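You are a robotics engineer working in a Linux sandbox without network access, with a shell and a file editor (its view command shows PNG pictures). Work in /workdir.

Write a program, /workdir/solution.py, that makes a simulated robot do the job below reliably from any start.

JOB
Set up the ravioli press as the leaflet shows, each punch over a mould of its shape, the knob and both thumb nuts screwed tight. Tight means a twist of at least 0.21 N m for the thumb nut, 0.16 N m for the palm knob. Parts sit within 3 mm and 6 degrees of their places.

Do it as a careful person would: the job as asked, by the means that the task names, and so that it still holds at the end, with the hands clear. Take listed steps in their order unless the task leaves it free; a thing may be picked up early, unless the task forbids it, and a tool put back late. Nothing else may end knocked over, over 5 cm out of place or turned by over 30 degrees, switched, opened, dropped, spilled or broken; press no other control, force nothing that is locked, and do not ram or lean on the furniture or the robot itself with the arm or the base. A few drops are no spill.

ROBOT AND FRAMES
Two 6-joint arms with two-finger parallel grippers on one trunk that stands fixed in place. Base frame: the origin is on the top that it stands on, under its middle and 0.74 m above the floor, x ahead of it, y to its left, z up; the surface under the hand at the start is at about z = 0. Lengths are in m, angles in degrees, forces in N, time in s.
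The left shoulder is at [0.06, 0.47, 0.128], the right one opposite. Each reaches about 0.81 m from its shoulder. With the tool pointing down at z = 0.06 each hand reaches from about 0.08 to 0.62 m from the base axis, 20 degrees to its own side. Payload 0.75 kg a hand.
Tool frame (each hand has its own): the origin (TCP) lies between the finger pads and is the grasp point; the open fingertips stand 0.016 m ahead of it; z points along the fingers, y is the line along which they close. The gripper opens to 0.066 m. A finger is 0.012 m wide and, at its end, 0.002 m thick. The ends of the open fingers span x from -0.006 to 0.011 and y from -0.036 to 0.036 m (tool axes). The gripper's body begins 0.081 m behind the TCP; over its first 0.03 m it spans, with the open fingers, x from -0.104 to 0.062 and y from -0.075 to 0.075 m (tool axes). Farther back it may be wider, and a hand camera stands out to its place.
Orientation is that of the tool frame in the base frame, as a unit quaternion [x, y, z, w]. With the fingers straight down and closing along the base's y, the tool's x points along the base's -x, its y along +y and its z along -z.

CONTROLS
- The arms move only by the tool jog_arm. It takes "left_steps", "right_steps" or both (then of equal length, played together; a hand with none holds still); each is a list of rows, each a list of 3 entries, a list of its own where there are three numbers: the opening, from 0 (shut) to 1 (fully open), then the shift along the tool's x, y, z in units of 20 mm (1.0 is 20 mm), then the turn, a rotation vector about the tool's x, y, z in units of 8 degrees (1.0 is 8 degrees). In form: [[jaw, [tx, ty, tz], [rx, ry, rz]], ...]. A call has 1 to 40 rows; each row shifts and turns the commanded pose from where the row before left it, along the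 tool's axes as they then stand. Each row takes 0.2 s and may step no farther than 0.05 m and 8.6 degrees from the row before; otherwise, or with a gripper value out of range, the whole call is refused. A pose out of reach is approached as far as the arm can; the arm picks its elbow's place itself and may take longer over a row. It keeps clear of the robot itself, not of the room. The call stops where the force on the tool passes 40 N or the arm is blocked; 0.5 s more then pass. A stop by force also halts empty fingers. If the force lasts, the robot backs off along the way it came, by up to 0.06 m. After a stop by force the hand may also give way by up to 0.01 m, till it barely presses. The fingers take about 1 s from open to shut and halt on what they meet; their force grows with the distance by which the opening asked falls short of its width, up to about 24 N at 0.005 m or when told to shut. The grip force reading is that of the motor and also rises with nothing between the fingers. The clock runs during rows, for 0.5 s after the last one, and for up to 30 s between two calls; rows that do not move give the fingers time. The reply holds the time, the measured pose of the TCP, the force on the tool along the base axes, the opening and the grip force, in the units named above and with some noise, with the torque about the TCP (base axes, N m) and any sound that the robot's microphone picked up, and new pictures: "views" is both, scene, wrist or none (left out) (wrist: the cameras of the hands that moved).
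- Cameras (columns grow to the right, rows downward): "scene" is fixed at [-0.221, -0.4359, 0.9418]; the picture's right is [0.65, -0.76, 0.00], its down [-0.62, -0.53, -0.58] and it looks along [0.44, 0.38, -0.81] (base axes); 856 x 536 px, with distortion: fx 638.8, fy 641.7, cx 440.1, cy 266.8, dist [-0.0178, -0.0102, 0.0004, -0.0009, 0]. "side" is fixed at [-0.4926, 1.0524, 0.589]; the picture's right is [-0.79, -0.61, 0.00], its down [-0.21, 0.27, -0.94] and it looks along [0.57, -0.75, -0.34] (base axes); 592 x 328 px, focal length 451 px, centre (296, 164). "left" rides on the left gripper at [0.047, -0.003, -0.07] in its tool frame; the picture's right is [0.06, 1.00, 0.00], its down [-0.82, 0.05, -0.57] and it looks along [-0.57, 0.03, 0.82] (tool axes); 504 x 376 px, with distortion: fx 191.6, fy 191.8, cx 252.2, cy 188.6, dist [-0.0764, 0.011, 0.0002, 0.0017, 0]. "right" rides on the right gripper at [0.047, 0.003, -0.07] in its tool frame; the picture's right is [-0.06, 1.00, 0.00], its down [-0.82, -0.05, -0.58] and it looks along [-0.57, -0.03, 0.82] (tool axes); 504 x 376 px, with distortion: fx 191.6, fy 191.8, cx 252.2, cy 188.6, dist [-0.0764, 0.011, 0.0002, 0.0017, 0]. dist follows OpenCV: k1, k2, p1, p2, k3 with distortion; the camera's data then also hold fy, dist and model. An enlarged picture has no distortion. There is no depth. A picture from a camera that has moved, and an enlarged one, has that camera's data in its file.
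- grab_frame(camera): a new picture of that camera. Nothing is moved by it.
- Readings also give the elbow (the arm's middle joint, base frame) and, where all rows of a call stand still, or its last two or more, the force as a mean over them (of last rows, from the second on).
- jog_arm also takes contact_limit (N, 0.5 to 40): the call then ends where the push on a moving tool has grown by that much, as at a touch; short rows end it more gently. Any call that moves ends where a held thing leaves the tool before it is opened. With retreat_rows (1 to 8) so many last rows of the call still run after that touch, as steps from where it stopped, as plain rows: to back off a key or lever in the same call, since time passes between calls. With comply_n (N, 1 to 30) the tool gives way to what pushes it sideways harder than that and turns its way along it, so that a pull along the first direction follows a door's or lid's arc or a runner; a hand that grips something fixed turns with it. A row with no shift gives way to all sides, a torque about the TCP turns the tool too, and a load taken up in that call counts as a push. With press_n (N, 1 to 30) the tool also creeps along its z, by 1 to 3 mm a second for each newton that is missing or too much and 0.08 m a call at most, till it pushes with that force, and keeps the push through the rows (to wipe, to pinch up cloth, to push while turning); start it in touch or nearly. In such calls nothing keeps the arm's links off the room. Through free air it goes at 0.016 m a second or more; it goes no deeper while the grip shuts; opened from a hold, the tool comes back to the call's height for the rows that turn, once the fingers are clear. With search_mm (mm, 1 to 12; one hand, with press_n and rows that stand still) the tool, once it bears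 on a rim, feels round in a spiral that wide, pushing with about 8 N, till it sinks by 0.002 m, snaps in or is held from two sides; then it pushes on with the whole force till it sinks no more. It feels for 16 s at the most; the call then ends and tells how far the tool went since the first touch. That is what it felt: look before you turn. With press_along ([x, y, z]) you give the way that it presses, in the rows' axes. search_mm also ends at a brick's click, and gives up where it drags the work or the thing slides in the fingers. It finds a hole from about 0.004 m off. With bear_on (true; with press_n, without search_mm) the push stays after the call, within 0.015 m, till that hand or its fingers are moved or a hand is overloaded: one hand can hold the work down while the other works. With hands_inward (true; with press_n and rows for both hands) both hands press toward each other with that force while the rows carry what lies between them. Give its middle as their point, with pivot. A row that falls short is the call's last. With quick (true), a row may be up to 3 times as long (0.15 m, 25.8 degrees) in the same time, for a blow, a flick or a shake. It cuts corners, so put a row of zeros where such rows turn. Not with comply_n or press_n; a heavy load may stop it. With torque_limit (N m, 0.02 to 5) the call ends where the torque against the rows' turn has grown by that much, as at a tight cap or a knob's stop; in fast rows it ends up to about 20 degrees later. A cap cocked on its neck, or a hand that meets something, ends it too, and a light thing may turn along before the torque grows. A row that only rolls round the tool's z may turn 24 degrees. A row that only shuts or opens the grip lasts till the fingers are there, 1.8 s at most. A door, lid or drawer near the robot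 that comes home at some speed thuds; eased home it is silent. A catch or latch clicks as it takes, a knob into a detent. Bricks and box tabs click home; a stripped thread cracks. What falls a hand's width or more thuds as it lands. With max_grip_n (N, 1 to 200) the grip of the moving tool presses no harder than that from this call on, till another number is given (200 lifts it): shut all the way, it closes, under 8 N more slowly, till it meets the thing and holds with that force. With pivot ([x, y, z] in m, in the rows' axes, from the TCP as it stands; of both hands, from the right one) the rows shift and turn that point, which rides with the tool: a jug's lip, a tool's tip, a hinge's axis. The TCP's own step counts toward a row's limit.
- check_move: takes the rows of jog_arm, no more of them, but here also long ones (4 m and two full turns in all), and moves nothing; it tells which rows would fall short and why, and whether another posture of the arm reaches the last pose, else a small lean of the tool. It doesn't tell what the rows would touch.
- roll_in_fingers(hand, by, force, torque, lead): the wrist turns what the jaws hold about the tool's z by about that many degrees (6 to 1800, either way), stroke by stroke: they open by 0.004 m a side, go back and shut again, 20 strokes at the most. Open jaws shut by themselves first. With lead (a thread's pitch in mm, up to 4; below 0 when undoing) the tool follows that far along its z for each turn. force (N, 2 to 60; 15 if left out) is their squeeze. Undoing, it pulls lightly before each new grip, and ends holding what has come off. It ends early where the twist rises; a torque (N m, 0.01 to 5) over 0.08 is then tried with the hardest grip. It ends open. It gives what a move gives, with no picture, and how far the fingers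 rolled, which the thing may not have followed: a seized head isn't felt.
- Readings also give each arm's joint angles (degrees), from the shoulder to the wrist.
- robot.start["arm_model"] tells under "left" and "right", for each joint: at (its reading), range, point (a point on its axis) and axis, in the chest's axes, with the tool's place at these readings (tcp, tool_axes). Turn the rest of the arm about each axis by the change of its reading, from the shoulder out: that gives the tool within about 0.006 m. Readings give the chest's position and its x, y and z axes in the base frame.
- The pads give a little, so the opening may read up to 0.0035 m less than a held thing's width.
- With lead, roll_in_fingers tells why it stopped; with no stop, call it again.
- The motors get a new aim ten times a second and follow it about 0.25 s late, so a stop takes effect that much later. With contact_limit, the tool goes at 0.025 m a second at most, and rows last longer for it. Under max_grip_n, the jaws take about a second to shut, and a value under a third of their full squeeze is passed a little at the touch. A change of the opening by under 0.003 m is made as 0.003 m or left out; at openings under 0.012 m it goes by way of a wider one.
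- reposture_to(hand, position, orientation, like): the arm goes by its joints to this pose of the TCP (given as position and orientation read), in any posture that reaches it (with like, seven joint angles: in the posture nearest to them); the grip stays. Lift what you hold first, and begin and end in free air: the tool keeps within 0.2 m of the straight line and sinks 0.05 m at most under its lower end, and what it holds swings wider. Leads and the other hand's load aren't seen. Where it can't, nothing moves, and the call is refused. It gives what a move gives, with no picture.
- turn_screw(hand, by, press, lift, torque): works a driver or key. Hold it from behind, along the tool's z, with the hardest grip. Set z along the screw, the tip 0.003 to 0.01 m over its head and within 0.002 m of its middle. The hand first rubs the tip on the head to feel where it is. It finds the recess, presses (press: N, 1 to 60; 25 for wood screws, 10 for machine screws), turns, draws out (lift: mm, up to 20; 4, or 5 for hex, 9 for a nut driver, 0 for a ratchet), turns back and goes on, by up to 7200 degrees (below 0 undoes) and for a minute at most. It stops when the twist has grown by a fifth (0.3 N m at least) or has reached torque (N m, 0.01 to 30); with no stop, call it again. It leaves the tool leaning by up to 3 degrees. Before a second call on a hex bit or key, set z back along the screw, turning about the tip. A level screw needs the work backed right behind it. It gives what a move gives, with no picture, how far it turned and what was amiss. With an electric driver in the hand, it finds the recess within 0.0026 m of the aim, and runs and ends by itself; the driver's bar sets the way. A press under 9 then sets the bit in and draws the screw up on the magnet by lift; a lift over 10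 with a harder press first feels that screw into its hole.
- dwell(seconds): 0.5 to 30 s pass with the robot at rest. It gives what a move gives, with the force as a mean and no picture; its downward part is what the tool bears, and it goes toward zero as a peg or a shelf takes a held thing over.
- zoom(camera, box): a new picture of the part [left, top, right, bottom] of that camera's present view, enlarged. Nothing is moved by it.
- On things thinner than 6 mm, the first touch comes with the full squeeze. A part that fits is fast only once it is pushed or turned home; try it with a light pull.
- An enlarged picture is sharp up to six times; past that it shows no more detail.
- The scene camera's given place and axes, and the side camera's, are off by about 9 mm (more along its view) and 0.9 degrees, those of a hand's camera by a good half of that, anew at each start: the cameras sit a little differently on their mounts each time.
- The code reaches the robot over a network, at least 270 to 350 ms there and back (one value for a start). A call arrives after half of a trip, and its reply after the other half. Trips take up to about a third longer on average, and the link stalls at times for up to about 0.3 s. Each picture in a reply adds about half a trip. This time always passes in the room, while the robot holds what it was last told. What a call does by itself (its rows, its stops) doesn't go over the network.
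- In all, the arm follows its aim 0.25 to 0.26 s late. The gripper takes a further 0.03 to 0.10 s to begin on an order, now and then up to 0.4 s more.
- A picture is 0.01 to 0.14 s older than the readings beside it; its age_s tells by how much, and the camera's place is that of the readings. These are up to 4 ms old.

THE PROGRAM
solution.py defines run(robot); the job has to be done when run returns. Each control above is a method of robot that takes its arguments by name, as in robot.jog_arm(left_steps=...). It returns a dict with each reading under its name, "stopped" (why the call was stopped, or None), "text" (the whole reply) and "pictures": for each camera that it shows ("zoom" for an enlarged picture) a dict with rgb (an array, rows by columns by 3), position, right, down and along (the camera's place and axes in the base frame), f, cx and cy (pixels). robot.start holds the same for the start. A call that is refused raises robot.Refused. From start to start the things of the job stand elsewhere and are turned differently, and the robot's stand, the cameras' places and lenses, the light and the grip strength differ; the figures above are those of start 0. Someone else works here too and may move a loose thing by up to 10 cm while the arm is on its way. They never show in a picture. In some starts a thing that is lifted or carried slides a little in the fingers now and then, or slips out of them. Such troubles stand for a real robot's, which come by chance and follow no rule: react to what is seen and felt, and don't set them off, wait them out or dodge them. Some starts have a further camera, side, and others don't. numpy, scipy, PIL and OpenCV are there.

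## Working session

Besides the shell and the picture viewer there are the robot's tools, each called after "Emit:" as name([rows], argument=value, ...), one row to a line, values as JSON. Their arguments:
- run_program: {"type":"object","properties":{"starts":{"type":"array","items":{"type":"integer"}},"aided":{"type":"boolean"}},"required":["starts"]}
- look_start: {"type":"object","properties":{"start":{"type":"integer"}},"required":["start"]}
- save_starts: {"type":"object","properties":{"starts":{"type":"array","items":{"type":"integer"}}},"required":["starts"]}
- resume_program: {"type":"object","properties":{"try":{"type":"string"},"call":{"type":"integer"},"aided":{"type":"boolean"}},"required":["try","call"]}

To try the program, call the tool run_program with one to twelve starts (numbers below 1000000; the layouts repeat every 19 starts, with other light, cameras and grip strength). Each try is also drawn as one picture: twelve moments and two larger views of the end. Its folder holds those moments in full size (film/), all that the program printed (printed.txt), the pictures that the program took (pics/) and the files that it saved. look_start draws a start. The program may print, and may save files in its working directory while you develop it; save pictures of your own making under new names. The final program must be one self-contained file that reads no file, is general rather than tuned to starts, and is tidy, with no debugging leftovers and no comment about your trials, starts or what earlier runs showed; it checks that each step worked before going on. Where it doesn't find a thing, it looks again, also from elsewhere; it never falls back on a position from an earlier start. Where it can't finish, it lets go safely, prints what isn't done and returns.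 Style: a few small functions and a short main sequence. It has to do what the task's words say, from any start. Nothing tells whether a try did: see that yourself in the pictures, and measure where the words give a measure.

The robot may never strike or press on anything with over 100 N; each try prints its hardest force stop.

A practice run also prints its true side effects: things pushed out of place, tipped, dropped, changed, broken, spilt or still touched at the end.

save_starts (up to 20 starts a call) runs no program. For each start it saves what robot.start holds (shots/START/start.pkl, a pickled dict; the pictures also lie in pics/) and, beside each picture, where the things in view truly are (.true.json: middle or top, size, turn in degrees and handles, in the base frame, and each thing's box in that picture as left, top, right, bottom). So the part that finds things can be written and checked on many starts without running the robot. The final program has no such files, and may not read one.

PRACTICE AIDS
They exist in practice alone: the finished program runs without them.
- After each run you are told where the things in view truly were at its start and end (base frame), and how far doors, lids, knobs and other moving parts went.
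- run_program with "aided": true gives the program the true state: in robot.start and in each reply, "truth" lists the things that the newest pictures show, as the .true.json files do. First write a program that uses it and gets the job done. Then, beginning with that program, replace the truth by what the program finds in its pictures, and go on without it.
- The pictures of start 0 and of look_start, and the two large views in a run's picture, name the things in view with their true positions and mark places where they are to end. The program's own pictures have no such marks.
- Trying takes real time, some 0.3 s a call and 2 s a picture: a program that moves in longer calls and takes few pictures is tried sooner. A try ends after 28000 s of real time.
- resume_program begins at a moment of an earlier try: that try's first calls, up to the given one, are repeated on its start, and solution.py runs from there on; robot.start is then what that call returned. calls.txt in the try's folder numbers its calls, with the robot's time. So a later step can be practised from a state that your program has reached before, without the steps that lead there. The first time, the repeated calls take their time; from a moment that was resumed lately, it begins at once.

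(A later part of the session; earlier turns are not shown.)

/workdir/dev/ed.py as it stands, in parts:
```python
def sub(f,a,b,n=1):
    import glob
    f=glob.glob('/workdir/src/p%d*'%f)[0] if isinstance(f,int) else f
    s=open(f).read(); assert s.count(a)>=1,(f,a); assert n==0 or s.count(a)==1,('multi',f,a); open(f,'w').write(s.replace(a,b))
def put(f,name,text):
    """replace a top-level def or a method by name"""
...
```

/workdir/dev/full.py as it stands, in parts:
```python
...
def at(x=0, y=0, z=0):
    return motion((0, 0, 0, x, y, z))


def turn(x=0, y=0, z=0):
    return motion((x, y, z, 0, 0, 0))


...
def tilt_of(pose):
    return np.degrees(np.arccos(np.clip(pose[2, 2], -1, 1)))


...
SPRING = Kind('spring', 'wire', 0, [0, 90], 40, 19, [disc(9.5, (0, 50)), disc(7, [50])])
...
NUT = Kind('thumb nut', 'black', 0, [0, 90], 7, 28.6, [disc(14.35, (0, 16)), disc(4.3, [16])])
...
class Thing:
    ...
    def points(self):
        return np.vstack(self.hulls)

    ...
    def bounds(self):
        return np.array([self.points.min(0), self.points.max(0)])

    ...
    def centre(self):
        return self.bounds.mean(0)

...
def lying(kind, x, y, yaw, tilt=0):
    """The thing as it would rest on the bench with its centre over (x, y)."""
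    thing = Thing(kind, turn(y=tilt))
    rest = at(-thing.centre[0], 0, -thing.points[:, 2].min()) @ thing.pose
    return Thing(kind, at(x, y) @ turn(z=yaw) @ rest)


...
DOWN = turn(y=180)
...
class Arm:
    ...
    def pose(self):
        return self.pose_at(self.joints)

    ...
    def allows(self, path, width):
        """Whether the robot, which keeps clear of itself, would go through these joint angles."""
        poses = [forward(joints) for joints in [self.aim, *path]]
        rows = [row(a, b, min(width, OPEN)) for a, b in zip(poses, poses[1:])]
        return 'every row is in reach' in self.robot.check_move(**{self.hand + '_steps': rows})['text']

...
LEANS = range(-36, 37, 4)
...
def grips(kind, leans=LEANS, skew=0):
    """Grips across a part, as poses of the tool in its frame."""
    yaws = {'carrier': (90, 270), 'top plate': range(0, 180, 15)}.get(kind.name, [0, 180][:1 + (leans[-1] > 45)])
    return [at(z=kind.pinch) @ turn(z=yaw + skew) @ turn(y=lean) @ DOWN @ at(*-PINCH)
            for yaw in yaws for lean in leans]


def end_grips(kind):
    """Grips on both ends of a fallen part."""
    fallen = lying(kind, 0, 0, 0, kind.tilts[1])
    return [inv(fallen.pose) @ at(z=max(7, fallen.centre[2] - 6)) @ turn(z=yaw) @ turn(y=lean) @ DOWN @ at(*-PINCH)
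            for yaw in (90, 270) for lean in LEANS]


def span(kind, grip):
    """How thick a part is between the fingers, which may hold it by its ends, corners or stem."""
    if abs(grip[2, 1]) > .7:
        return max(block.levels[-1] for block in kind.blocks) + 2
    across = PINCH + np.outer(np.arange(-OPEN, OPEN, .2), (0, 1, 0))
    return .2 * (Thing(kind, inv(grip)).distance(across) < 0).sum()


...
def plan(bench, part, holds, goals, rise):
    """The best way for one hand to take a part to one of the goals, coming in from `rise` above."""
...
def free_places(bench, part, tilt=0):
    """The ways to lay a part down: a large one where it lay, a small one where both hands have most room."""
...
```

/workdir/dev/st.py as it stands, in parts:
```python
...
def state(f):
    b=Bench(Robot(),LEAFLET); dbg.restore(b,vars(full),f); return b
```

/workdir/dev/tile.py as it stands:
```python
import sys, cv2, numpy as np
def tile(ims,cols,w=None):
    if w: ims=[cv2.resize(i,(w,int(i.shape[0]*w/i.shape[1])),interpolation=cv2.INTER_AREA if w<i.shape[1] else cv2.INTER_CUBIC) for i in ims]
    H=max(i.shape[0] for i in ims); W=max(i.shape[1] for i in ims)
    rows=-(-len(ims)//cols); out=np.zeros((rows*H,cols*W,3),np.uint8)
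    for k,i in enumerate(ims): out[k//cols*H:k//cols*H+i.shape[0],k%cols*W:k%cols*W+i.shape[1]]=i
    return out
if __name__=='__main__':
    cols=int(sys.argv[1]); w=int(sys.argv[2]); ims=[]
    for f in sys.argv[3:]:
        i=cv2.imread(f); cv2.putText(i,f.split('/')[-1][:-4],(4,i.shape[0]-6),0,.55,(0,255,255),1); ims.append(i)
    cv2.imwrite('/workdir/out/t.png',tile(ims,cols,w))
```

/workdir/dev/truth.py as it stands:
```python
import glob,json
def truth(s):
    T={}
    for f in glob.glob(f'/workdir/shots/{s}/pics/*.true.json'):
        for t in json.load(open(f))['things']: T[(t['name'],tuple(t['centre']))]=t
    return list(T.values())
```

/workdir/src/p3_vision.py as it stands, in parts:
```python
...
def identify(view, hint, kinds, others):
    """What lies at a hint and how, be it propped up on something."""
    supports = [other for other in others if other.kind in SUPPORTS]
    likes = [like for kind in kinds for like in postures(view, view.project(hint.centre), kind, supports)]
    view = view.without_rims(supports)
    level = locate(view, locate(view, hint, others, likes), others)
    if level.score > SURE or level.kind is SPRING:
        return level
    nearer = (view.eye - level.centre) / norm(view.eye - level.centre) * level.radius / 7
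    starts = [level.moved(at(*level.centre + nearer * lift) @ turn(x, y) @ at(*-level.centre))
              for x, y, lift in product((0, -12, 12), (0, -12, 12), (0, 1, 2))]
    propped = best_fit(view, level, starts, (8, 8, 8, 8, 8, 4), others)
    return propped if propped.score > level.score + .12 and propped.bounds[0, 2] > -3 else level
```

```bash
cd /workdir && cat src/p6*.py src/p7*.py
```

```text
# ---------------------------------------------------------------- picking and placing

# grip: the tool's pose in the part's frame; part and goal: where the part is and is to be.
Plan = namedtuple('Plan', 'cost arm grip part goal')
LEANS = range(-36, 37, 4)


def twins(thing):
    """All poses in which a thing looks as it does now."""
    return [Thing(thing.kind, thing.pose @ turn(z=yaw), thing.score)
            for yaw in range(0, 360, thing.kind.symmetry or 15)]


def grips(kind, leans=LEANS, skew=0):
    """Grips across a part, as poses of the tool in its frame."""
    yaws = {'carrier': (90, 270), 'top plate': range(0, 180, 15)}.get(kind.name, [0, 180][:1 + (leans[-1] > 45)])
    return [at(z=kind.pinch) @ turn(z=yaw + skew) @ turn(y=lean) @ DOWN @ at(*-PINCH)
            for yaw in yaws for lean in leans]


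def end_grips(kind):
    """Grips on both ends of a fallen part."""
    fallen = lying(kind, 0, 0, 0, kind.tilts[1])
    return [inv(fallen.pose) @ at(z=max(7, fallen.centre[2] - 6)) @ turn(z=yaw) @ turn(y=lean) @ DOWN @ at(*-PINCH)
            for yaw in (90, 270) for lean in LEANS]


def span(kind, grip):
    """How thick a part is between the fingers, which may hold it by its ends, corners or stem."""
    if abs(grip[2, 1]) > .7:
        return max(block.levels[-1] for block in kind.blocks) + 2
    across = PINCH + np.outer(np.arange(-OPEN, OPEN, .2), (0, 1, 0))
    return .2 * (Thing(kind, inv(grip)).distance(across) < 0).sum()


def strain(arm, pose, rise):
    """How awkward it is for an arm to come down to a pose."""
    ease = min(arm.ease(pose), arm.ease(at(z=rise) @ pose)) if pose[2, 2] < -.45 else 0
    if ease <= 0:
        return np.inf
    failures = sum(norm((pose - misgrip) * (40, 40, 40, 1)) < 20 for misgrip in arm.misgrips)
    return (((180 - tilt_of(pose)) / 14) ** 2 + 3 * max(0, 1 - ease / 14) ** 2
            + (arm.joints_for(pose)[5] / 120) ** 2 + 8 * failures)


def easiest(arm, grip, things, obstacles, spread, rise):
    """Of several poses of a part, the one where a grip has most room and least strain, and its cost."""
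    kind = things[0].kind
    best, width = (np.inf, None), span(kind, grip) + spread
    unusual = 2 * (abs(width - spread - kind.width) > 1)
    costs = [(strain(arm, thing.pose @ grip, rise) + unusual, thing) for thing in things]
    for cost, thing in sorted(costs, key=lambda pair: pair[0]):
        if cost < best[0]:
            points = apply(grip, hand_points(width))
            room = np.min([gaps(apply(at(z=z) @ thing.pose, points), obstacles) for z in (0, 15, 30)], axis=0)
            room[-len(PALM):] -= 6
            cost += .75 * (np.maximum(0, 1 - room / 8) ** 2).sum()
            if room.min() > 0 and cost < best[0] and arm.clears_foot(thing.pose @ grip, width):
                best = cost, thing
    return best


def plan(bench, part, holds, goals, rise):
    """The best way for one hand to take a part to one of the goals, coming in from `rise` above."""
    best = Plan(np.inf, None, None, None, None)
    for grip, arm in product(sorted(holds, key=lambda grip: grip[2, 2]), bench.arms):
        placing, goal = easiest(arm, grip, goals, bench.others(part), 9, rise)
        if placing < best.cost:
            picking, twin = easiest(arm, grip, twins(part), bench.others(part), 16, 25)
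            if placing + picking < best.cost:
                best = Plan(placing + picking, arm, grip, twin, goal)
    return best if best.arm else None


def free_places(bench, part, tilt=0):
    """The ways to lay a part down: a large one where it lay, a small one where both hands have most room."""
    spots, others = np.mgrid[150:281:10, -70:71:10, 10:11].reshape(3, -1).T, bench.others(part)
    room = np.min([thing.distance(spots) for thing in others], axis=0)
    roomiest = spots[np.argmax(np.minimum(room, 75) - norm(spots - (230, 0, 10), axis=1) / 20)]
    x, y, _ = part.centre if part.kind in COVERS else roomiest
    places = [lying(part.kind, x, y, twist_of(part.pose)[2] + yaw, tilt) for yaw in range(0, 360, 30)]
    room = np.array([min(place.distance(thing.points).min() for thing in others) for place in places])
    return [place for place, free in zip(places, room >= min(8, room.max())) if free]


def measure(bench, arm, part):
    """Takes a close look at a loose part."""
    view = arm.look(part.points, 30)
    seen = locate(view, part, bench.others(part))
    dbg.draw(view, [seen], 'measure'); dbg.log('  measure', seen.score, view.n, seen.centre - part.centre, tilt_of(seen.pose))  #D
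    if norm(seen.centre - part.centre) > min(20, 50 * (seen.score - .2)):
        raise Setback('it was not where it had been')
    return seen


def nearest_twin(thing, pose):
    """The same thing, with its frame turned about its axis to lie as near to a pose as its shape allows."""
    between = inv(thing.pose) @ pose
    yaw = np.degrees(np.arctan2(between[1, 0] - between[0, 1], between[0, 0] + between[1, 1]))
    step = thing.kind.symmetry
    return Thing(thing.kind, thing.pose @ turn(z=round(yaw / step) * step if step else yaw), thing.score)


def pick(bench, part, way):
    arm = way.arm
    arm.opening = OPEN
    arm.misgrips.append(way.part.pose @ way.grip)
    bench.travel(arm, at(z=35) @ way.part.pose @ way.grip)
    seen = nearest_twin(measure(bench, arm, part), way.part.pose)
    if norm(twist_of(inv(way.part.pose) @ seen.pose)[:3]) > 15:
        raise Setback('it did not lie as it had seemed to')
    pose, width = seen.pose @ way.grip, span(part.kind, way.grip)
    arm.opening = min(OPEN, width + 16)
    arm.settle(at(z=seen.bounds[1, 2] - apply(pose, PINCH)[2] + 12) @ pose, 2)
    if arm.sink(at(z=5) @ pose, PINCH) > 4:
        raise Setback('something is in the way of the fingers')
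    arm.settle(pose, .8)
    arm.grip(0)
    dbg.log('  grip', arm.width, twist_of(inv(pose) @ arm.pose))  #D
    if not -5.5 < arm.width - width < 2:
        raise Setback('the fingers did not close on it squarely')
    arm.misgrips.pop()
    bench.loose.remove(part)
    held = seen.moved(inv(arm.pose))
    arm.load, arm.source = held.moved(at(y=-held.centre[1])), seen
    arm.rise(35)


def check_load(arm):
    """Measures how the part sits in the fingers, where it may have slid or swung."""
    expected, pivot = arm.load.moved(arm.pose), arm.pose @ at(*PINCH)
    view = arm.look(expected.points, 25)
    starts = [expected.moved(pivot @ turn(y=swing) @ inv(pivot) @ at(z=-slide))
              for swing, slide in product((0, -6, 6, -13, 13), (0, 3, 6, 9))]
    seen = max((fit(view, start, (3, 3, 3, 3, 3, 3), (10, 7, 5, 3, 2, 2)) for start in starts),
               key=lambda thing: thing.score - norm(twist_of(inv(expected.pose) @ thing.pose)) / 150)
    dbg.draw(view, [seen], 'load'); dbg.log('  load', view.n, seen.score, twist_of(inv(expected.pose) @ seen.pose), arm.width)  #D
    if seen.score < .22:
        raise Setback('it no longer sits in the fingers as it did')
    arm.load = seen.moved(inv(arm.pose))


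def drift(bench, arm):
    """How the press lies shifted as this hand, in its present posture, sees it."""
    view = arm.look([arm.pose[:3, 3]], 200).without([arm.load.moved(arm.pose)])
    blocks = PRESS.blocks + [block.shifted(*step.place) for step in bench.built for block in step.kind.blocks]
    seen = fit(view, Thing(PRESS._replace(blocks=blocks), bench.press.pose), (.1, .1, .1, 1, 1, 1), (5, 4, 3, 2, 2))
    dbg.draw(view, [seen], 'drift'); dbg.log('  drift', view.n, seen.score, twist_of(at(*-arm.pose[:3, 3]) @ seen.pose @ inv(bench.press.pose) @ at(*arm.pose[:3, 3])))  #D
    return seen.pose @ inv(bench.press.pose)


def let_go(arm):
    arm.load = None
    arm.grip(arm.width + 9)
    arm.rise(20)
    arm.opening = OPEN
    arm.rise(20)


def lower(bench, arm, goal, depth):
    """Brings the held part to the goal; the last `depth` of the way it slides in a hole or on a post."""
    bench.travel(arm, at(z=depth + 27) @ goal.pose @ inv(arm.load.pose))
    for attempt in range(6):
        if arm.load.kind is not SPRING and tilt_of(goal.pose) < 30:
            check_load(arm)
        due = nearest_twin(goal.moved(drift(bench, arm)) if depth else goal, arm.pose @ arm.load.pose)
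        aside = turn(z=137 * attempt)[:2, 0] * .8 * max(0, attempt - 1) ** .5
        pose, foot = at(*aside) @ due.pose @ inv(arm.load.pose), arm.load.pose[:3, 3]
        if arm.ease(at(z=depth + 9) @ pose) < -1:
            raise Setback('it has swung too far in the fingers')
        arm.settle(at(z=depth + 9) @ pose, 2.5, foot)
        arm.settle(at(z=depth + 3) @ pose, .7 if depth else 1.5, foot)
        if arm.sink(pose, foot) < 3:
            return
        arm.rise(max(5, pose[2, 3] + depth + 15 - arm.pose[2, 3]))
    raise Setback('it did not go in')


def put_aside(bench, part):
    """The best way to take a part to the bench's middle, upright or nearer to it if that is not too hard."""
    kind, tilt, ways = part.kind, tilt_of(part.pose), []
    if tilt < 30:
        holds = grips(kind) + grips(kind, skew=45) * (kind.symmetry == 90)
    elif tilt < 135:
        holds = grips(kind, range(-180, 180, 10)) + end_grips(kind)
    else:
        holds = grips(kind._replace(pinch=.3 * np.ptp(part.points[:, 2])), range(120, 241, 6))
    for then in [then for then in kind.tilts if -120 < then - tilt < 45]:
        places = free_places(bench, part, then)
        futile = then > max(0, tilt - 45) and norm(places[0].centre - part.centre) < 50
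        way = not futile and plan(bench, part, holds, places, 20)
        ways += [way._replace(cost=way.cost + 28 * kind.tilts.index(then))] if way else []
    return min(ways, key=lambda way: way.cost, default=None)


def choose(bench, parts, seat, depth, bearable):
    """One of the parts, the way to take it, and whether that leads only to the bench's middle."""
    for part in sorted(parts, key=lambda thing: tilt_of(thing.pose) / 90 - thing.score):
        way = tilt_of(part.pose) < 30 and plan(bench, part, grips(part.kind), twins(seat), depth + 28)
        dbg.log('plan', part.kind.name, part.centre, tilt_of(part.pose), way and (way.cost, way.arm.hand, round(180 - tilt_of(way.grip))))  #D
        relay = None if way and way.cost < bearable else put_aside(bench, part)
        if relay or way:
            return part, relay or way, bool(relay)
    raise Setback('no hand can get at it' if parts else 'it was not found')


def set_down(bench, way):
    """Lays the held part on the bench and looks how it has come to rest."""
    lower(bench, way.arm, way.goal, 0)
    part = way.arm.load.moved(way.arm.pose)
    let_go(way.arm)
    view = bench.view(part.centre, 150 + 2 * part.radius, 40 + part.radius)
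    seen = identify(view, part, [part.kind], bench.others())
    dbg.draw(view, [seen], 'down'); dbg.log('  down', view.n, seen.score, seen.centre - part.centre, tilt_of(seen.pose))  #D
    if seen.score < .4:
        raise Setback('it did not stay where it was put')
    bench.loose.append(seen)


def fetch(bench, seat, depth):
    """Picks up a part for a seat, by way of the bench's middle if it must be gripped anew."""
    parts = [thing for thing in bench.loose if thing.kind is seat.kind]
    for bearable in (16, np.inf, np.inf, np.inf):
        part, way, aside = choose(bench, parts, seat, depth, bearable)
        if aside: dbg.log('relay', way.goal.centre, tilt_of(way.goal.pose), way.cost, way.arm.hand, 180 - tilt_of(way.grip))  #D
        pick(bench, part, way)
        if not aside:
            return way
        set_down(bench, way)
        parts = bench.loose[-1:]
    raise Setback('it could not be set upright')
# ---------------------------------------------------------------- the job

@dataclass(eq=False)
class Step:
    kind: Kind
    place: tuple  # where the part ends on the press
    drop: float  # how far above that it is let go
    depth: float  # how far it has slid in by then
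    proud: float = 0  # how much higher it may then seem to sit
    tight: float = 0  # its twist in N m


LEAFLET = [*[Step(ROUND_MOULD, (x, y, 12), 4, 6) for x, y in ROUND_ROW],
           *[Step(SQUARE_MOULD, (x, y, 12), 4, 6) for x, y in SQUARE_ROW],
           *[Step(SPRING, (x, y, 22), 8, 92, proud=6) for x, y in POSTS],
           Step(CARRIER, (0, 0, 72), 0, 44),
           *[Step(ROUND_PUNCH, (x, y, 56), 5, 21) for x, y in ROUND_ROW],
           *[Step(SQUARE_PUNCH, (x, y, 56), 5, 21) for x, y in SQUARE_ROW],
           Step(PLATE, (0, 0, 94), 0, 22),
           *[Step(NUT, (x, y, 99), 9, 8, proud=8, tight=.21) for x, y in POSTS],
           Step(KNOB, (0, 0, 118), 7, 7, proud=8, tight=.16)]
WRIST_FRICTION, TORQUE_NOISE = .12, .1  # N m: by how much the wrist's torque may read too high


def inspect(bench, view, seat):
    """How a picture shows a part at or just over its seat."""
    seen = max((fit(view, seat.moved(at(z=z)), (tilt, tilt, 4, 2, 2, 4), behind=bench.others(seat))
                for z, tilt in product((0, -3, 4, 8), (.3, 4))),
               key=lambda thing: thing.score - (norm(thing.centre - seat.centre) + tilt_of(thing.pose)) / 100)
    dbg.draw(view, [seen], 'seat'); dbg.log('SEAT', view.n, seat.kind.name, seen.score, twist_of(inv(seat.pose) @ seen.pose), agreement(view, votes_for(view, seat.kind.colour), seen))  #D
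    return rated(view, votes_for(view, seat.kind.colour), seen)


def sits(part, seat, proud=0):
    """Whether a part is in its seat, or at most `proud` over it."""
    off = twist_of(inv(seat.pose) @ part.pose)
    return part.score > .35 and norm(off[:2]) < 5 + proud and norm(off[3:5]) < 3.5 and abs(off[5]) < 3 + proud


def run_down(arm, opening):
    """One long stroke. Tells whether it met resistance."""
    met = False
    try:
        arm.roll(300, 60, torque_limit=.16)
    except Setback:
        met = True
    dbg.log('STROKE', met, arm.joints[5], arm.torque, arm.width, arm.pose[:3, 3])  #D
    arm.grip(opening)
    if met:  # only now has the wrist come to rest at its aim
        arm.aim = np.r_[arm.aim[:5], arm.joints[5]]
    return met


def draw_up(arm, opening, tight):
    """A short stroke in small steps. Tells whether the twist has passed `tight` beyond doubt."""
    excess = 0
    for _ in range(13):
        arm.roll(2)
        dbg.log('DRAW', arm.joints[5], arm.aim[5], arm.torque, arm.width, arm.pose[:3, 3])  #D
        excess += max(0, arm.torque - WRIST_FRICTION - tight)
        if excess > TORQUE_NOISE:
            break
    arm.grip(opening)
    return excess > TORQUE_NOISE


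def screw(bench, seat, tight):
    """Turns a nut or the knob down its thread, stroke by stroke, until it is tight."""
    arm, hold, opening = bench.nearer(seat.centre), max(22.5, seat.kind.pinch + 2), seat.kind.width + 16
    start, above = (arm.upright(apply(seat.pose, (0, 0, hold + z)), (0, 0, 0), 150) for z in (0, 45))
    bench.travel(arm, above)
    arm.settle(above, 3)
    for _ in range(18):
        arm.settle(start, 1.3, (0, 0, 0))
        dbg.draw(arm.look(seat.points, 25), [], 'roll')  #D
        arm.grip(0)
        if arm.width < seat.kind.width - 8:
            raise Setback('it is no longer on its thread')
        if run_down(arm, opening):
            arm.roll(arm.joints_for(start)[5] - arm.aim[5])
            arm.settle(start, 1.3, (0, 0, 0))
            arm.grip(0)
            if draw_up(arm, opening, tight):
                break
        arm.roll(arm.joints_for(start)[5] - arm.aim[5])
    else:
        raise Setback('it did not come tight')
    arm.opening = OPEN
    arm.nudge(above)
    if not sits(inspect(bench, arm.look(seat.points, 25), seat), seat):
        raise Setback('it is tight but not down')


def put_in(bench, step):
    seat = bench.seat(step)
    way = fetch(bench, seat.moved(at(z=step.drop)), step.depth)
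    lower(bench, way.arm, way.goal, step.depth)
    let_go(way.arm)
    if not sits(inspect(bench, way.arm.look(seat.points, 25), seat), seat, step.proud):
        raise Setback('it does not sit in its place')
    bench.built[step] = seat


def free_hands(bench):
    """Sets down what a hand still holds, however it hangs in the fingers, and opens them."""
    for arm in bench.arms:
        arm.bias = np.zeros(6)
        if arm.load and arm.width > 2:
            grip = inv(arm.load.pose)
            goal = easiest(arm, grip, free_places(bench, arm.source), bench.others(), 9, 30)[1] or arm.source
            bench.travel(arm, at(z=30) @ goal.pose @ grip)
            arm.sink(goal.pose @ grip, arm.load.pose[:3, 3])
        if arm.opening < OPEN:
            let_go(arm)


def review(bench, steps, yaw=0):
    """Looks whether these steps' parts are in their seats, from a second and third side if need be."""
    for step in steps:
        seat = bench.seat(step)
        bench.built.pop(step, None)
        for side in (70, -70, 0):
            seen = inspect(bench, bench.view(seat.centre, 130 + seat.radius, 25 + seat.radius, yaw + side), seat)
            if sits(seen, seat, step.proud):
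                bench.built[step] = seat
                break
        else:
            bench.note([seen], .5)


def recover(bench, step, count):
    """Takes stock after a setback."""
    free_hands(bench)
    bench.loose, shift = [], 12 * (count % 5) * (-1) ** count
    review(bench, dict.fromkeys([step] + bench.uncovered()), shift)
    survey(bench, shift)


def is_shut_off(bench, part):
    """Whether a part beside the press will be hard to get at when its turn comes."""
    later, turn_number = copy(bench), max(n for n, step in enumerate(LEAFLET) if step.kind is part.kind)
    later.built = {step: bench.seat(step) for step in LEAFLET[:turn_number]}
    then, now = put_aside(later, part), put_aside(bench, part)
    dbg.log('ahead', part.kind.name, part.centre, then and then.cost, now and now.cost)  #D
    return now and (not then or then.cost > now.cost + 5)


def make_way(bench, step):
    """Takes away loose parts that lie on the press, or where the carrier would shut them off."""
    for part in [thing for thing in bench.loose if thing.kind.pinch]:
        gap = bench.press.distance((*part.centre[:2], 15))
        if gap < 0 or step.kind is CARRIER and gap < 70 and is_shut_off(bench, part):
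            way = put_aside(bench, part)
            if not way:
                raise Setback(f'no hand can take the {part.kind.name} off the press')
            dbg.log('relay', way.goal.centre, tilt_of(way.goal.pose), way.cost, way.arm.hand, 180 - tilt_of(way.grip), part.kind.name, part.centre, tilt_of(part.pose))  #D
            pick(bench, part, way)
            set_down(bench, way)


def do_step(bench, step):
    make_way(bench, step)
    if step.kind in COVERS:
        review(bench, bench.uncovered())
        if bench.undone()[0] is not step:
            raise Setback('a part under it is out of its seat')
    if step not in bench.built:
        put_in(bench, step)
    if step.tight:
        screw(bench, bench.built[step], step.tight)
        bench.tightened.add(step)


def assemble(bench):
    setbacks, failed = [], None
    setbacks, failed = dbg.pending(LEAFLET)  #D
    while bench.undone():
        step = bench.undone()[0]
        try:
            if failed:
                recover(bench, failed, len(setbacks))
            else:
                dbg.save(bench, setbacks, None)  #D
                do_step(bench, step)
            failed = None
        except Setback as setback:
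            print(f'{step.kind.name}: {setback}')
            setbacks, failed = setbacks + [step], step
            dbg.log('SETBACK', step.kind.name, setback); dbg.save(bench, setbacks, failed)  #D
            if setbacks.count(step) > 7:
                raise


def run(robot):
    robot = dbg.Spy(robot)  #D
    bench = Bench(robot, LEAFLET)
    try:
        dbg.resume(bench, globals())  #D
        find_press(bench)
        survey(bench)
        assemble(bench)
        print('The press is set up.')
    except (Setback, robot.Refused) as trouble:
        print(f'Stopped, as {trouble}. Not done:', ', '.join(step.kind.name for step in bench.undone()))
    with suppress(Setback, robot.Refused):
        free_hands(bench)
    for arm in bench.arms:
        with suppress(Setback, robot.Refused):
            bench.park(arm)
    dbg.save(bench, [], None)  #D
```

```bash
cd /workdir && cat dev/build.py dev/ed.py dev/drop.py dev/st.py dev/mock.py dev/ev.sh; cat dev/t2.py dev/t3.py; cat dev/states.txt
```

```text
import glob,sys,re
src='\n\n'.join(open(f).read() for f in sorted(glob.glob('/workdir/src/p*.py')))
open('/workdir/dev/full.py','w').write(src)
if len(sys.argv)>1 and sys.argv[1]=='final':
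    src=''.join(l for l in src.splitlines(True) if not l.rstrip().endswith('#D'))
elif len(sys.argv)>1: src+='\n\n'+open(sys.argv[1]).read()
open('/workdir/solution.py','w').write(src); compile(src,'s','exec'); print(len(src.splitlines()),'lines')
import symtable,builtins
top=symtable.symtable(src,'s','exec'); known={s.get_name() for s in top.get_symbols() if s.is_assigned() or s.is_imported()}|set(dir(builtins)); used=set()
def walk(t):
    for s in t.get_symbols():
        if s.is_global() and s.is_referenced():
            used.add(s.get_name())
            if s.get_name() not in known: print('UNDEFINED',t.get_name(),s.get_name())
    for c in t.get_children(): walk(c)
walk(top)
if sys.argv[1:]==['final']: print('unused',known-used-set(dir(builtins)))
def sub(f,a,b,n=1):
    import glob
    f=glob.glob('/workdir/src/p%d*'%f)[0] if isinstance(f,int) else f
    s=open(f).read(); assert s.count(a)>=1,(f,a); assert n==0 or s.count(a)==1,('multi',f,a); open(f,'w').write(s.replace(a,b))
def put(f,name,text):
    """replace a top-level def or a method by name"""
    import glob,re
    f=glob.glob('/workdir/src/p%d*'%f)[0]; L=open(f).read().split('\n')
    i=[k for k,l in enumerate(L) if re.match(r'\s*def %s\('%name,l)]; assert len(i)==1,(name,i); i=i[0]
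    ind=len(L[i])-len(L[i].lstrip()); j=i+1
    while j<len(L) and (not L[j].strip() or len(L[j])-len(L[j].lstrip())>ind): j+=1
    if text:
        while not L[j-1].strip(): j-=1
    open(f,'w').write('\n'.join(L[:i]+(text.strip('\n').split('\n') if text else [])+L[j:]))
import os
_rng = np.random.default_rng(int(os.getcwd().split('start')[1])); _due = [None]; _count = {}
_pick, _play = pick, Arm.play
P_DROP = {'round mould': .25, 'square mould': .25, 'spring': .5, 'carrier': .5, 'round punch': .25, 'square punch': .25, 'top plate': .6, 'thumb nut': .5, 'knob': .8}
def pick(bench, part, way):
    _due[0] = None
    if _rng.random() < P_DROP[part.kind.name] and not _count.get(part.kind.name):
        _due[0] = int(_rng.integers(2))
    _pick(bench, part, way)
def play(self, path, rest=0, **options):
    if self.load and _due[0] is not None:
        if _due[0] == 0:
            _due[0] = None; _count[self.load.kind.name] = 1
            pts = [self.aim, *path]; s = np.r_[0, np.cumsum([norm((forward(a) - forward(b))[:3, 3]) for a, b in zip(pts, pts[1:])])]
            cut = s[-1] * _rng.uniform(.5 if s[-1] < 70 else .1, .95); k = np.searchsorted(s, cut)
            _play(self, pts[1:k] + [pts[k - 1] + (pts[k] - pts[k - 1]) * (cut - s[k - 1]) / (s[k] - s[k - 1])])
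            dbg.log('!!DROP', self.load.kind.name, self.load.moved(self.pose).centre)
            self.opening = self.width + 8
            _play(self, [self.aim + _rng.normal(0, 1, 6) * (1, 0, 0, 3, 3, 0) - (0, 1.5, 0, 0, 0, 0)], 1)
            self.load = None
            raise Setback('dropped for practice')
        _due[0] -= 1
    _play(self, path, rest, **options)
Arm.play = play
"""offline bench from a saved state"""
from off import *
class Robot:
    class Refused(Exception): pass
    start=pickle.load(open('/workdir/shots/0/start.pkl','rb'))
    def check_move(s,**o): return {'text':'every row is in reach'}
def state(f):
    b=Bench(Robot(),LEAFLET); dbg.restore(b,vars(full),f); return b
"""smoke test: python dev/mock.py runs/X/s/58.pkl"""
import sys,os,pickle; sys.path.insert(0,'/workdir/dev')
import full as F, numpy as np, dbg
from full import *
state=os.path.abspath(sys.argv[1]); os.system('rm -rf /tmp/mock; mkdir /tmp/mock'.replace('mock','mock'+state.split('/')[-3])); os.chdir('/tmp/mock'+state.split('/')[-3])
dbg.keep=lambda v:setattr(v,'n',0); dbg.draw=lambda *a:0
B=[]
class Robot:
    class Refused(Exception): pass
    start=pickle.load(open('/workdir/shots/0/start.pkl','rb'))
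    def __init__(s): s.r={k:v for k,v in s.start.items() if k!='pictures'}; s.r.update(stopped=None,text='')
    def arm(s,h): return B[0].arms[h=='right']
    def jog_arm(s,left_steps=None,right_steps=None,**o):
        h='left' if left_steps else 'right'; a=s.arm(h); rows=left_steps or right_steps; assert 0<len(rows)<=40
        for r in rows: assert 0<=r[0]<=1 and norm(r[1])*20<=50 and (norm(r[2])*8<=8.6 or norm(r[2][:2])+norm(r[1])<1e-6 and abs(r[2][2])<=3),r
        q=a.aim-lead(a.aim,a.ways)+np.random.randn(6)*.03; P=a.shoulder@forward(q)
        near=min(B[0].loose+[Thing(s.kind,B[0].press.pose@at(*s.place)) for s in LEAFLET[-3:]],key=lambda t:norm(t.centre-a.pose[:3,3]))
        w=max(a.opening,(a.load or near).kind.width or 0)
        s.r.update({h+'_position':P[:3,3]/1000,h+'_orientation':Rotation.from_matrix(P[:3,:3]).as_quat(),h+'_gripper_width':w/1000}); s.r['clock']+=.2*len(rows)+.9
        return {**s.r,'stopped':'torque' if 'torque_limit' in o and np.random.rand()<.3 else None,h+'_wrist_torque':[0,0,np.random.rand()*.5]}
    def check_move(s,**o): return {'text':'every row is in reach'}
    def roll_in_fingers(s,**o): return {**s.r,'text':'the twist reached tight'}
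    def zoom(s,camera,box):
        a=s.arm(camera); P=a.reading@a.mount
        return {**s.r,'pictures':{'zoom':dict(rgb=np.random.randint(0,255,(376,504,3),np.uint8),f=200,cx=252,cy=188,position=P[:3,3]/1000,right=P[:3,0],down=P[:3,1],along=P[:3,2])}}
fit0,ag0=F.fit,F.agreement
def fit(v,t,*a,**k): fit0(v,t,*a,**k); return Thing(t.kind,t.pose,.9)
F.fit=fit; F.agreement=lambda *a:(ag0(*a),1)[1]; F.guesses=lambda *a:[]; F.rated=lambda v,vo,t,o=():t
def find(b): B.append(b); dbg.restore(b,vars(F),state)
F.find_press=find; F.survey=lambda *a:0
F.run(Robot()); print('calls',dbg.CALLS[0],'clock',dbg.LAST['clock']); os.system('grep -E "SETBACK|relay|ahead" log.txt | cut -c1-100| head -20')
#!/bin/bash
# events of a run between two calls
python /workdir/dev/sm.py /workdir/runs/$1 $2 $3 'found|settle|travel|SEAT|sink|SEARCH|drift|ahead|NEW|DRAW|STROKE' | sed 's/square punch/sp/g; s/round punch/rp/g; s/square mould/sm/g; s/round mould/rm/g' | cut -c1-110
"""re-run identify on all logged SEARCH views of a run"""
from st import *
import re
K={k.name:k for k in vars(full).values() if isinstance(k,Kind)}
def cases(R):
    S=sorted(int(f.split('/')[-1][:-4]) for f in glob.glob(R+'/s/*'))
    for l in open(R+'/log.txt'):
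        m=re.match(r'\[(\d+) \d+s\] SEARCH (\d+) ([a-z ]+) \[([^\]]*)\] t(\d+) ([\d.]+); ([a-z ]+) \[([^\]]*)\] t(\d+) ([\d.]+)',l)
        if m and [s for s in S if s>=int(m[1])]:
            yield int(m[2]),min(s for s in S if s>=int(m[1])),K[m[3]],np.array(m[4].split(),float),int(m[5]),float(m[6]),m[7],int(m[9]),float(m[10])
def redo(R,c):
    n,s,k,p,t,sc,*old=c; b=state(R+'/s/%d.pkl'%s); b.loose=[x for x in b.loose if norm(x.centre-p)>25 or x.kind in SUPPORTS and x.kind is not k]
    h=lying(k,*p[:2],0,t); h=h.moved(at(z=p[2]-h.centre[2])); v=load(R,n); t0=time.time()
    f=identify(v,h,[k],b.others()); return v,f,'%s %d %s %s t%d %.2f | t%d %.2f -> %s t%.0f %.2f %.0fs'%(R[-7:],n,k.name,p,t,sc,*old[1:],f.centre.round(),tilt_of(f.pose),f.score,time.time()-t0)
if __name__=='__main__':
    R='/workdir/runs/'+sys.argv[1]; ims=[]
    for c in cases(R):
        if str(c[0]) in sys.argv[2:]: v,f,s=redo(R,c); print(s); ims.append(dbg.draw(v,[f],save=False))
    show(ims,4,380)
from t2 import *
for r in sys.argv[2:]:
  R='/workdir/runs/'+r; n=0
  for c in [c for c in cases(R) if c[2].name.startswith(sys.argv[1])][:70]:
    v,f,s=redo(R,c); n+=1
    if f.score>.33 or c[-1]>.38: print(s)
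  print(n)
runs/023_start114/s/62.pkl
runs/023_start115/s/70.pkl
runs/020_start97/s/59.pkl
runs/023_start117/s/63.pkl
runs/023_start118/s/63.pkl
runs/020_start100/s/58.pkl
runs/020_start101/s/59.pkl
runs/021_start102/s/63.pkl
runs/023_start122/s/63.pkl
runs/021_start104/s/59.pkl
runs/020_start105/s/59.pkl
runs/023_start125/s/63.pkl
runs/023_start130/s/66.pkl
runs/023_start131/s/63.pkl
```

```bash
cd /workdir && cat dev/dbg.py dev/off.py dev/sm.py; ls runs | tail -20; df -h /workdir | tail -1
```

```text
import pickle, cv2, numpy as np, os, time
np.set_printoptions(suppress=True,linewidth=200,precision=2)
SKIP=[0]; RESUMED=[]; N=[0]; T0=time.time(); CALLS=[0]; ON=[True]; LAST={}
def fmt(a):
    if isinstance(a,(float,np.floating)): return '%.2f'%a
    return str(a)
def log(*a):
    if ON[0]: open('log.txt','a').write('[%d %ds] '%(CALLS[0],time.time()-T0)+' '.join(fmt(x) for x in a)+'\n')
def keep(view):
    N[0]+=1; view.n=N[0]
    if ON[0]:
        os.makedirs('v',exist_ok=True); pickle.dump(view.args,open('v/%03d.pkl'%N[0],'wb'))
def draw(view,things,tag='',save=True):
    im=view.rgb[:,:,::-1].astype(np.uint8).copy()
    cs,_=cv2.findContours((view.blind>0).astype(np.uint8),cv2.RETR_LIST,cv2.CHAIN_APPROX_SIMPLE); cv2.drawContours(im,cs,-1,(255,0,255),1)
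    for t in things:
        P,_=t.edges(view.eye)
        U=view.project(P)
        for p in U:
            if abs(p).max()<5000: cv2.circle(im,tuple(((p-.5)*16).astype(int).tolist()),9,(0,255,0),-1,cv2.LINE_AA,4)
        p=np.clip(U.mean(0),10,(420,360)).astype(int); cv2.putText(im,''.join(w[:2] for w in t.kind.name.split())+' %.2f'%t.score,tuple(p.tolist()),0,.45,(255,255,0),1)
    if save and ON[0]:
        os.makedirs('d',exist_ok=True); cv2.imwrite('d/%03d_%s.jpg'%(view.n,tag),im)
    return im
KNOWN=set(['stopped','text','clock','chest position','chest axes','pictures','truth']+[h+'_'+k for h in('left','right') for k in('position','orientation','ft_force','wrist_torque','gripper_width','gripper_force','joint angles','elbow')])
class Spy:
    def __init__(s,r):
        s.r=r; s.start=r.start; s.Refused=r.Refused; cv2.setNumThreads(1)
        if s.start.get('clock',1)!=0: s.start={**pickle.load(open('/workdir/shots/0/start.pkl','rb')),'clock':1}
    def __getattr__(s,k):
        f=getattr(s.r,k)
        def g(**a):
            CALLS[0]+=1; r=f(**a); LAST.update(r)
            if r.get('stopped') or k!='check_move' and any(w in r['text'] for w in ('reach','measured one','sound','heard','thud','crack')): log('!!',k,r.get('stopped'),'|',' '.join(l for l in r['text'].splitlines() if not l.startswith(('left_','right_','chest','clock')))[:400])
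            new=[x for x in r if x not in KNOWN and 'allow a turn' not in x and 'times; it has' not in x and 'mean force' not in x and 'stops so far' not in x]
            if new and k!='check_move': log('!!NEW',k,{x:r[x] for x in new})
            return r
        return g
def raw(arm,n):
    if ON[0]: open('raw.txt','a').write(' '.join('%.3f'%x for x in [CALLS[0],arm.side,n,*arm.aim,*arm.joints,arm.width,*arm.reply[arm.hand+'_ft_force']])+'\n')
PEND=[[],None]
def save(bench,setbacks,failed):
    clock=LAST.get('clock'); pk=lambda L:[(t.kind.name,t.pose,t.score) for t in L]; ix=lambda L:[bench.steps.index(s) for s in L]
    os.makedirs('s',exist_ok=True)
    pickle.dump(dict(run=os.getcwd(),clock=clock,calls=CALLS[0],n=N[0],press=bench.press.pose,loose=pk(bench.loose),built=ix(bench.built),tightened=ix(bench.tightened),setbacks=ix(setbacks),failed=failed and bench.steps.index(failed),
        arms=[{k:(v if k not in('load','source') else v and pk([v])) for k,v in a.__dict__.items() if k not in('robot','reply')} for a in bench.arms]),open('s/%d.pkl'%CALLS[0],'wb'))
    if not failed: log('SAVED',CALLS[0],clock,ix(bench.undone()+bench.steps[-1:])[0]+(not bench.undone()))
def restore(bench,G,f):
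    d=pickle.load(open(f,'rb')); K={k.name:k for k in G.values() if isinstance(k,G['Kind'])}; un=lambda L:[G['Thing'](K[n],p,s) for n,p,s in L]; S=bench.steps
    if 'done' in d: d.update(built=range(d['done']),tightened=range(16,d['done']),setbacks=[d['done']]*bool(d.get('attempt')),failed=d['done'] if d.get('attempt') else None)
    bench.press=G['Thing'](K['press'],d['press']); bench.fixed=G['fixtures'](bench.press); bench.loose=un(d['loose'])
    bench.built={S[i]:bench.seat(S[i]) for i in d['built']}; bench.tightened={S[i] for i in d['tightened']}
    for a,x in zip(bench.arms,d['arms']):
        a.__dict__.update(x); a.load=a.load and un(a.load)[0]; a.source=a.source and un(a.source)[0]
    PEND[:]=d['setbacks'][-1:],d['failed']; CALLS[0]=d['calls']; N[0]=d['n']
def pending(S): return [S[i] for i in PEND[0]],None if PEND[1] is None else S[PEND[1]]
def resume(bench,G):
    if bench.arms[0].robot.start.get('clock',1)==0: return None
    RESUMED.append(1)
    return restore(bench,G,open('/workdir/dev/resume.txt').read().strip())

def safe(f):
    def g(*a,**k):
        try: return f(*a,**k)
        except Exception as e: log('!!DBG',f.__name__,repr(e))
    return g
save,draw,raw,keep=map(safe,(save,draw,raw,keep))
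import sys; sys.path.insert(0,'/workdir/dev')
from full import *
import full, glob, pickle, time
from tile import tile
from truth import truth
dbg.ON[0]=False
def load(run,n):
    v=View(*pickle.load(open(f'{run}/v/{n:03d}.pkl','rb'))); v.n=n; return v
def show(ims,cols,w=None): cv2.imwrite('/workdir/out/t.png',tile(ims,cols,w))
def layout(run): return int(run.split('start')[1])%19
"""python dev/sm.py run [from to] : summary, or the log between two calls"""
import sys,re
run=sys.argv[1]; L=open(run+'/log.txt').read().replace('np.float64','').splitlines()
def sq(l): return re.sub(r'\s+',' ',re.sub(r'(\d\.\d\d)\d+',r'\1',re.sub(r'^\[(\d+) \d+s\]',r'\1',l))).replace('[ ','[')
def one(l): return re.sub(r'\[[^\]]*\]',lambda m:re.sub(r'-?\d+\.\d*',lambda n:'%.1f'%float(n[0]),m[0]),sq(l))
if len(sys.argv)>3:
    pat=sys.argv[4] if len(sys.argv)>4 else 'settle|found'
    for l in L:
        if int(sys.argv[2])<=int(l[1:].split()[0])<=int(sys.argv[3]) and not re.search(pat,l): print(one(l)[:330 if '!!' in l else 150])
else:
    out=''
    for l in L:
        w=sq(l).split()
        if w[1]=='SAVED': out+=f'\n#{w[4]}@{w[0]}'
        elif w[1]=='plan': out+=' plan('+(re.sub(r"[(),']",'',' '.join(w[-3:])).replace('ight','').replace('eft','') if w[-1] not in('None','False') else '-')+')'
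        elif w[1]=='relay': out+=' RELAY'
        elif w[1]=='measure': out+=' m'+w[2][1:]
        elif w[1]=='load': out+=' l'+w[3][1:]
        elif w[1]=='SEAT': out+=' S'+(lambda v:'%.2f/%.2f t%.0f xy%.1f z%.1f'%(v[0],v[7],(v[1]**2+v[2]**2)**.5,(v[4]**2+v[5]**2)**.5,v[6]))([float(x) for x in re.findall(r'-?[\d.]+(?:e[-+]\d+)?',re.search(r'[\d.]+ \[.*',sq(l))[0])]).replace('0.','.')
        elif w[1]=='SETBACK': out+=f' **{w[0]}:'+' '.join(w[2:])[:60]+'**'
    print(run,out,'\nend',L[-1][:14])
024_start145
024_start146
024_start147
024_start148
024_start149
024_start151
025_start0
026_start0
027_start152
027_start154
027_start155
027_start169
028_start169
029_start169
030_start169
031_start169
032_start190
032_start193
032_start197
032_start202
/dev/vda        252G   14G   68G  17% /
```

```bash
cd /workdir && cp -r src src_v3 && cat > /tmp/e.py <<'E'
import sys; sys.path.insert(0,'/workdir/dev')
from ed import *
put(6,'twins','''
def both_ways(thing):
    """A thing, and the same turned end for end if it then looks alike."""
    flipped = Thing(thing.kind, thing.pose @ at(z=thing.kind.blocks[0].levels[-1]) @ DOWN, thing.score)
    return [thing, flipped] if thing.kind in (SPRING, NUT) else [thing]


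def twins(thing):
    """All poses in which a thing looks as it does now."""
    return [Thing(thing.kind, way.pose @ turn(z=yaw), thing.score)
            for way in both_ways(thing) for yaw in range(0, 360, thing.kind.symmetry or 15)]
''')
sub(6,'''"""The same thing, with its frame turned about its axis to lie as near to a pose as its shape allows."""
''','''"""The same thing, with its frame turned to lie as near to a pose as its shape allows."""
    thing = max(both_ways(thing), key=lambda way: way.pose[:3, 2] @ pose[:3, 2])
''')
put(6,'put_aside','''
def grips_on(part):
    """The grips that suit a part as it stands, lies or stands on its head."""
    kind, tilt = part.kind, tilt_of(part.pose)
    if tilt < 30:
        return grips(kind) + grips(kind, skew=45) * (kind.symmetry == 90)
    if tilt < 135:
        return grips(kind, range(-180, 180, 10)) + end_grips(kind)
    return grips(kind._replace(pinch=.3 * np.ptp(part.points[:, 2])), range(120, 241, 6))


def righting(bench, part):
    """The best way to stand a part up in the bench's middle, or to lay it on its side if it is on its head."""
    return plan(bench, part, grips_on(part), free_places(bench, part, 90 * (tilt_of(part.pose) > 135)), 20)


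def put_aside(bench, part):
    """The best way to right a part, or first to lay it where that is much easier."""
    direct, tilt = righting(bench, part), min(part.kind.tilts, key=lambda tilt: abs(tilt - tilt_of(part.pose)))
    ways, rest = [direct] if direct else [], copy(bench)
    rest.loose = [thing for thing in bench.loose if thing is not part]
    for place in free_places(bench, part, tilt) if tilt else ():
        second = righting(rest, place)
        if second and all(way.cost > second.cost + 6 for way in ways):
            first = plan(bench, part, grips_on(part), [place], 20)
            ways += [first._replace(cost=first.cost + second.cost + 6)] if first else []
    return min(ways, key=lambda way: way.cost, default=None)
''')
sub(6,"for bearable in (16, np.inf, np.inf, np.inf):","for bearable in [16] + [np.inf] * 6:")
sub(3,"return propped if propped.score > level.score + .12 and propped.bounds[0, 2] > -3 else level","return propped if propped.score > max(.55, level.score + .12) and propped.bounds[0, 2] > -3 else level")
E
python /tmp/e.py && python dev/build.py && cd dev && cat > t4.py <<'E'
from st import *
for f in sys.argv[1:]:
    b=state('/workdir/runs/'+f+'.pkl')
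    for p in [t for t in b.loose if tilt_of(t.pose)>30]:
        print(f,p.kind.name,p.centre.round(),round(tilt_of(p.pose)))
        for hop in range(6):
            t0=time.time(); w=put_aside(b,p)
            if not w: print('   none %.0fs'%(time.time()-t0)); break
            print('   ->',w.goal.centre.round(),round(tilt_of(w.goal.pose)),'cost %.1f'%w.cost,w.arm.hand,'leans %.0f %.0f'%(180-tilt_of(w.part.pose@w.grip),180-tilt_of(w.goal.pose@w.grip)),'span %.0f'%span(p.kind,w.grip),'%.0fs'%(time.time()-t0))
            b.loose.remove(p); p=w.goal
            if tilt_of(p.pose)<30: break
            if 80<tilt_of(p.pose)<100: z=p.pose[:3,2]; p=lying(p.kind,*p.centre[:2],np.degrees(np.arctan2(z[1],z[0])),p.kind.tilts[1])
            b.loose.append(p)
E
python t4.py 032_start193/s/2046 032_start190/s/2594 027_start152/s/1043 027_start169/s/842 023_start114/s/62 023_start115/s/70 023_start118/s/63
```

```text
1374 lines
032_start193/s/2046 square punch [191.  -1.  20.] 178
   -> [192.   4.  18.] 90 cost 26.2 right leans 46 42 span 26 4s
   -> [190.   0.  19.] 74 cost 21.4 right leans 4 4 span 36 6s
   -> [190.   0.  19.] 0 cost 15.1 left leans 34 40 span 36 5s
032_start190/s/2594 square punch [518. -41.  19.] 180
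   none 5s
027_start152/s/1043 round punch [ 488. -164.   19.] 178
   -> [173. -66.  19.] 90 cost 25.0 right leans 40 48 span 28 4s
   -> [170. -70.  19.] 0 cost 15.3 left leans 34 40 span 38 5s
027_start169/s/842 round punch [473. -89.  19.] 177
   -> [230.   0.  19.] 180 cost 35.8 right leans 3 0 span 28 14s
   -> [233.  -4.  19.] 90 cost 25.6 left leans 42 48 span 28 5s
   -> [230.   0.  19.] 0 cost 20.8 left leans 14 60 span 38 6s
023_start114/s/62 round punch [ 427. -182.   21.] 73
   -> [229.  50.  20.] 74 cost 35.1 right leans 19 24 span 40 9s
   -> [230.  50.  19.] 0 cost 14.7 right leans 34 40 span 38 4s
023_start115/s/70 round punch [ 409. -335.   21.] 74
   -> [150.  70.  19.] 0 cost 16.2 right leans 36 40 span 38 4s
023_start118/s/63 round punch [439. -60.  21.] 73
   -> [151.  73.  20.] 74 cost 25.0 right leans 15 4 span 38 8s
   -> [150.  70.  19.] 0 cost 15.0 left leans 44 30 span 38 3s
```

```bash
cd /workdir && cat > /tmp/e.py <<'E'
import sys; sys.path.insert(0,'/workdir/dev')
from ed import *
put(6,'grips_on','''
def grips_on(part):
    """The grips that suit a part as it lies, stands or stands on its head."""
    kind, leans = part.kind, LEANS
    if 30 < tilt_of(part.pose) < 135:
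        return grips(kind, range(-180, 180, 10)) + end_grips(kind)
    if tilt_of(part.pose) > 90:
        kind, leans = kind._replace(pinch=.3 * np.ptp(part.points[:, 2])), range(120, 241, 6)
    return grips(kind, leans) + grips(kind, leans, skew=45) * (kind.symmetry == 90)
''')
E
python /tmp/e.py && python dev/build.py && cd dev && python t4.py 032_start190/s/2594; grep -h "SEARCH" ../runs/032_start19[03]/log.txt | grep "square punch" | awk '{$1="";$2="";print}' | sed 's/square punch//g' | awk '$NF>"0.45"' | head -40
```

```text
1374 lines
032_start190/s/2594 square punch [518. -41.  19.] 180
   -> [170. -70.  19.] 180 cost 41.6 right leans 18 18 span 35 8s
   -> [172. -66.  18.] 90 cost 25.8 right leans 42 48 span 26 4s
   -> [170. -70.  19.] 0 cost 15.3 left leans 34 40 span 36 4s
  SEARCH 549  [518. -41. 19.] t180 0.58;  [518. -40. 19.] t179 0.49;
  SEARCH 551  [517. 261. 19.] t1 0.38;  [520. 269. 30.] t12 0.49;
  SEARCH 552  [461. 263. 19.] t1 0.35;  [461. 272. 29.] t6 0.51;
  SEARCH 556  [464. 477. 25.] t0 0.28;  [465. 480. 31.] t6 0.50;
  SEARCH 582  [511. -48. 19.] t1 0.62;  [511. -40. 19.] t1 0.52;
  SEARCH 583  [463. 486. 19.] t0 0.41;  [469. 491. 19.] t3 0.48;
  SEARCH 176  [ 115. -130. 19.] t1 0.56;  [ 117. -122. 19.] t3 0.50;
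  SEARCH 180  [416. 516. 26.] t0 0.29;  [425. 524. 35.] t9 0.59;
  SEARCH 314  [ 107. -136. 19.] t2 0.60;  [ 111. -127. 21.] t179 0.48;
  SEARCH 320  [417. 515. 19.] t0 0.26;  [420. 523. 28.] t4 0.49;
  SEARCH 321  [492. 314. 19.] t74 0.26;  [489. 319. 37.] t11 0.45;
  SEARCH 382  [477. 301. 19.] t1 0.38;  [494. 308. 37.] t8 0.53;
  SEARCH 383  [ 111. -124. 19.] t74 0.35;  [ 110. -124. 21.] t180 0.45;
```

```bash
cd /workdir/dev && python t2.py 032_start190 549 582 551 583 && cp ../out/t.png ../out/a.png && python t2.py 032_start193 176 180 314 383 && cp ../out/t.png ../out/b.png && cd .. && python dev/tile.py 1 1520 out/a.png out/b.png
```

```text
tart190 549 square punch [518. -41.  19.] t180 0.58 | t179 0.49 -> [518. -40.  19.] t179 0.63 0s
tart190 551 square punch [517. 261.  19.] t1 0.38 | t12 0.49 -> [524. 272.  19.] t74 0.14 1s
tart190 582 square punch [511. -48.  19.] t1 0.62 | t1 0.52 -> [518. -41.  20.] t179 0.66 1s
tart190 583 square punch [463. 486.  19.] t0 0.41 | t3 0.48 -> [482. 473.  25.] t74 0.07 1s
tart193 176 square punch [ 115. -130.   19.] t1 0.56 | t3 0.50 -> [ 117. -122.   19.] t3 0.50 1s
tart193 180 square punch [416. 516.  26.] t0 0.29 | t9 0.59 -> [423. 513.  26.] t74 0.02 1s
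tart193 314 square punch [ 107. -136.   19.] t2 0.60 | t179 0.48 -> [ 111. -127.   19.] t173 0.59 1s
tart193 383 square punch [ 111. -124.   19.] t74 0.35 | t180 0.45 -> [ 110. -124.   19.] t173 0.51 1s
```

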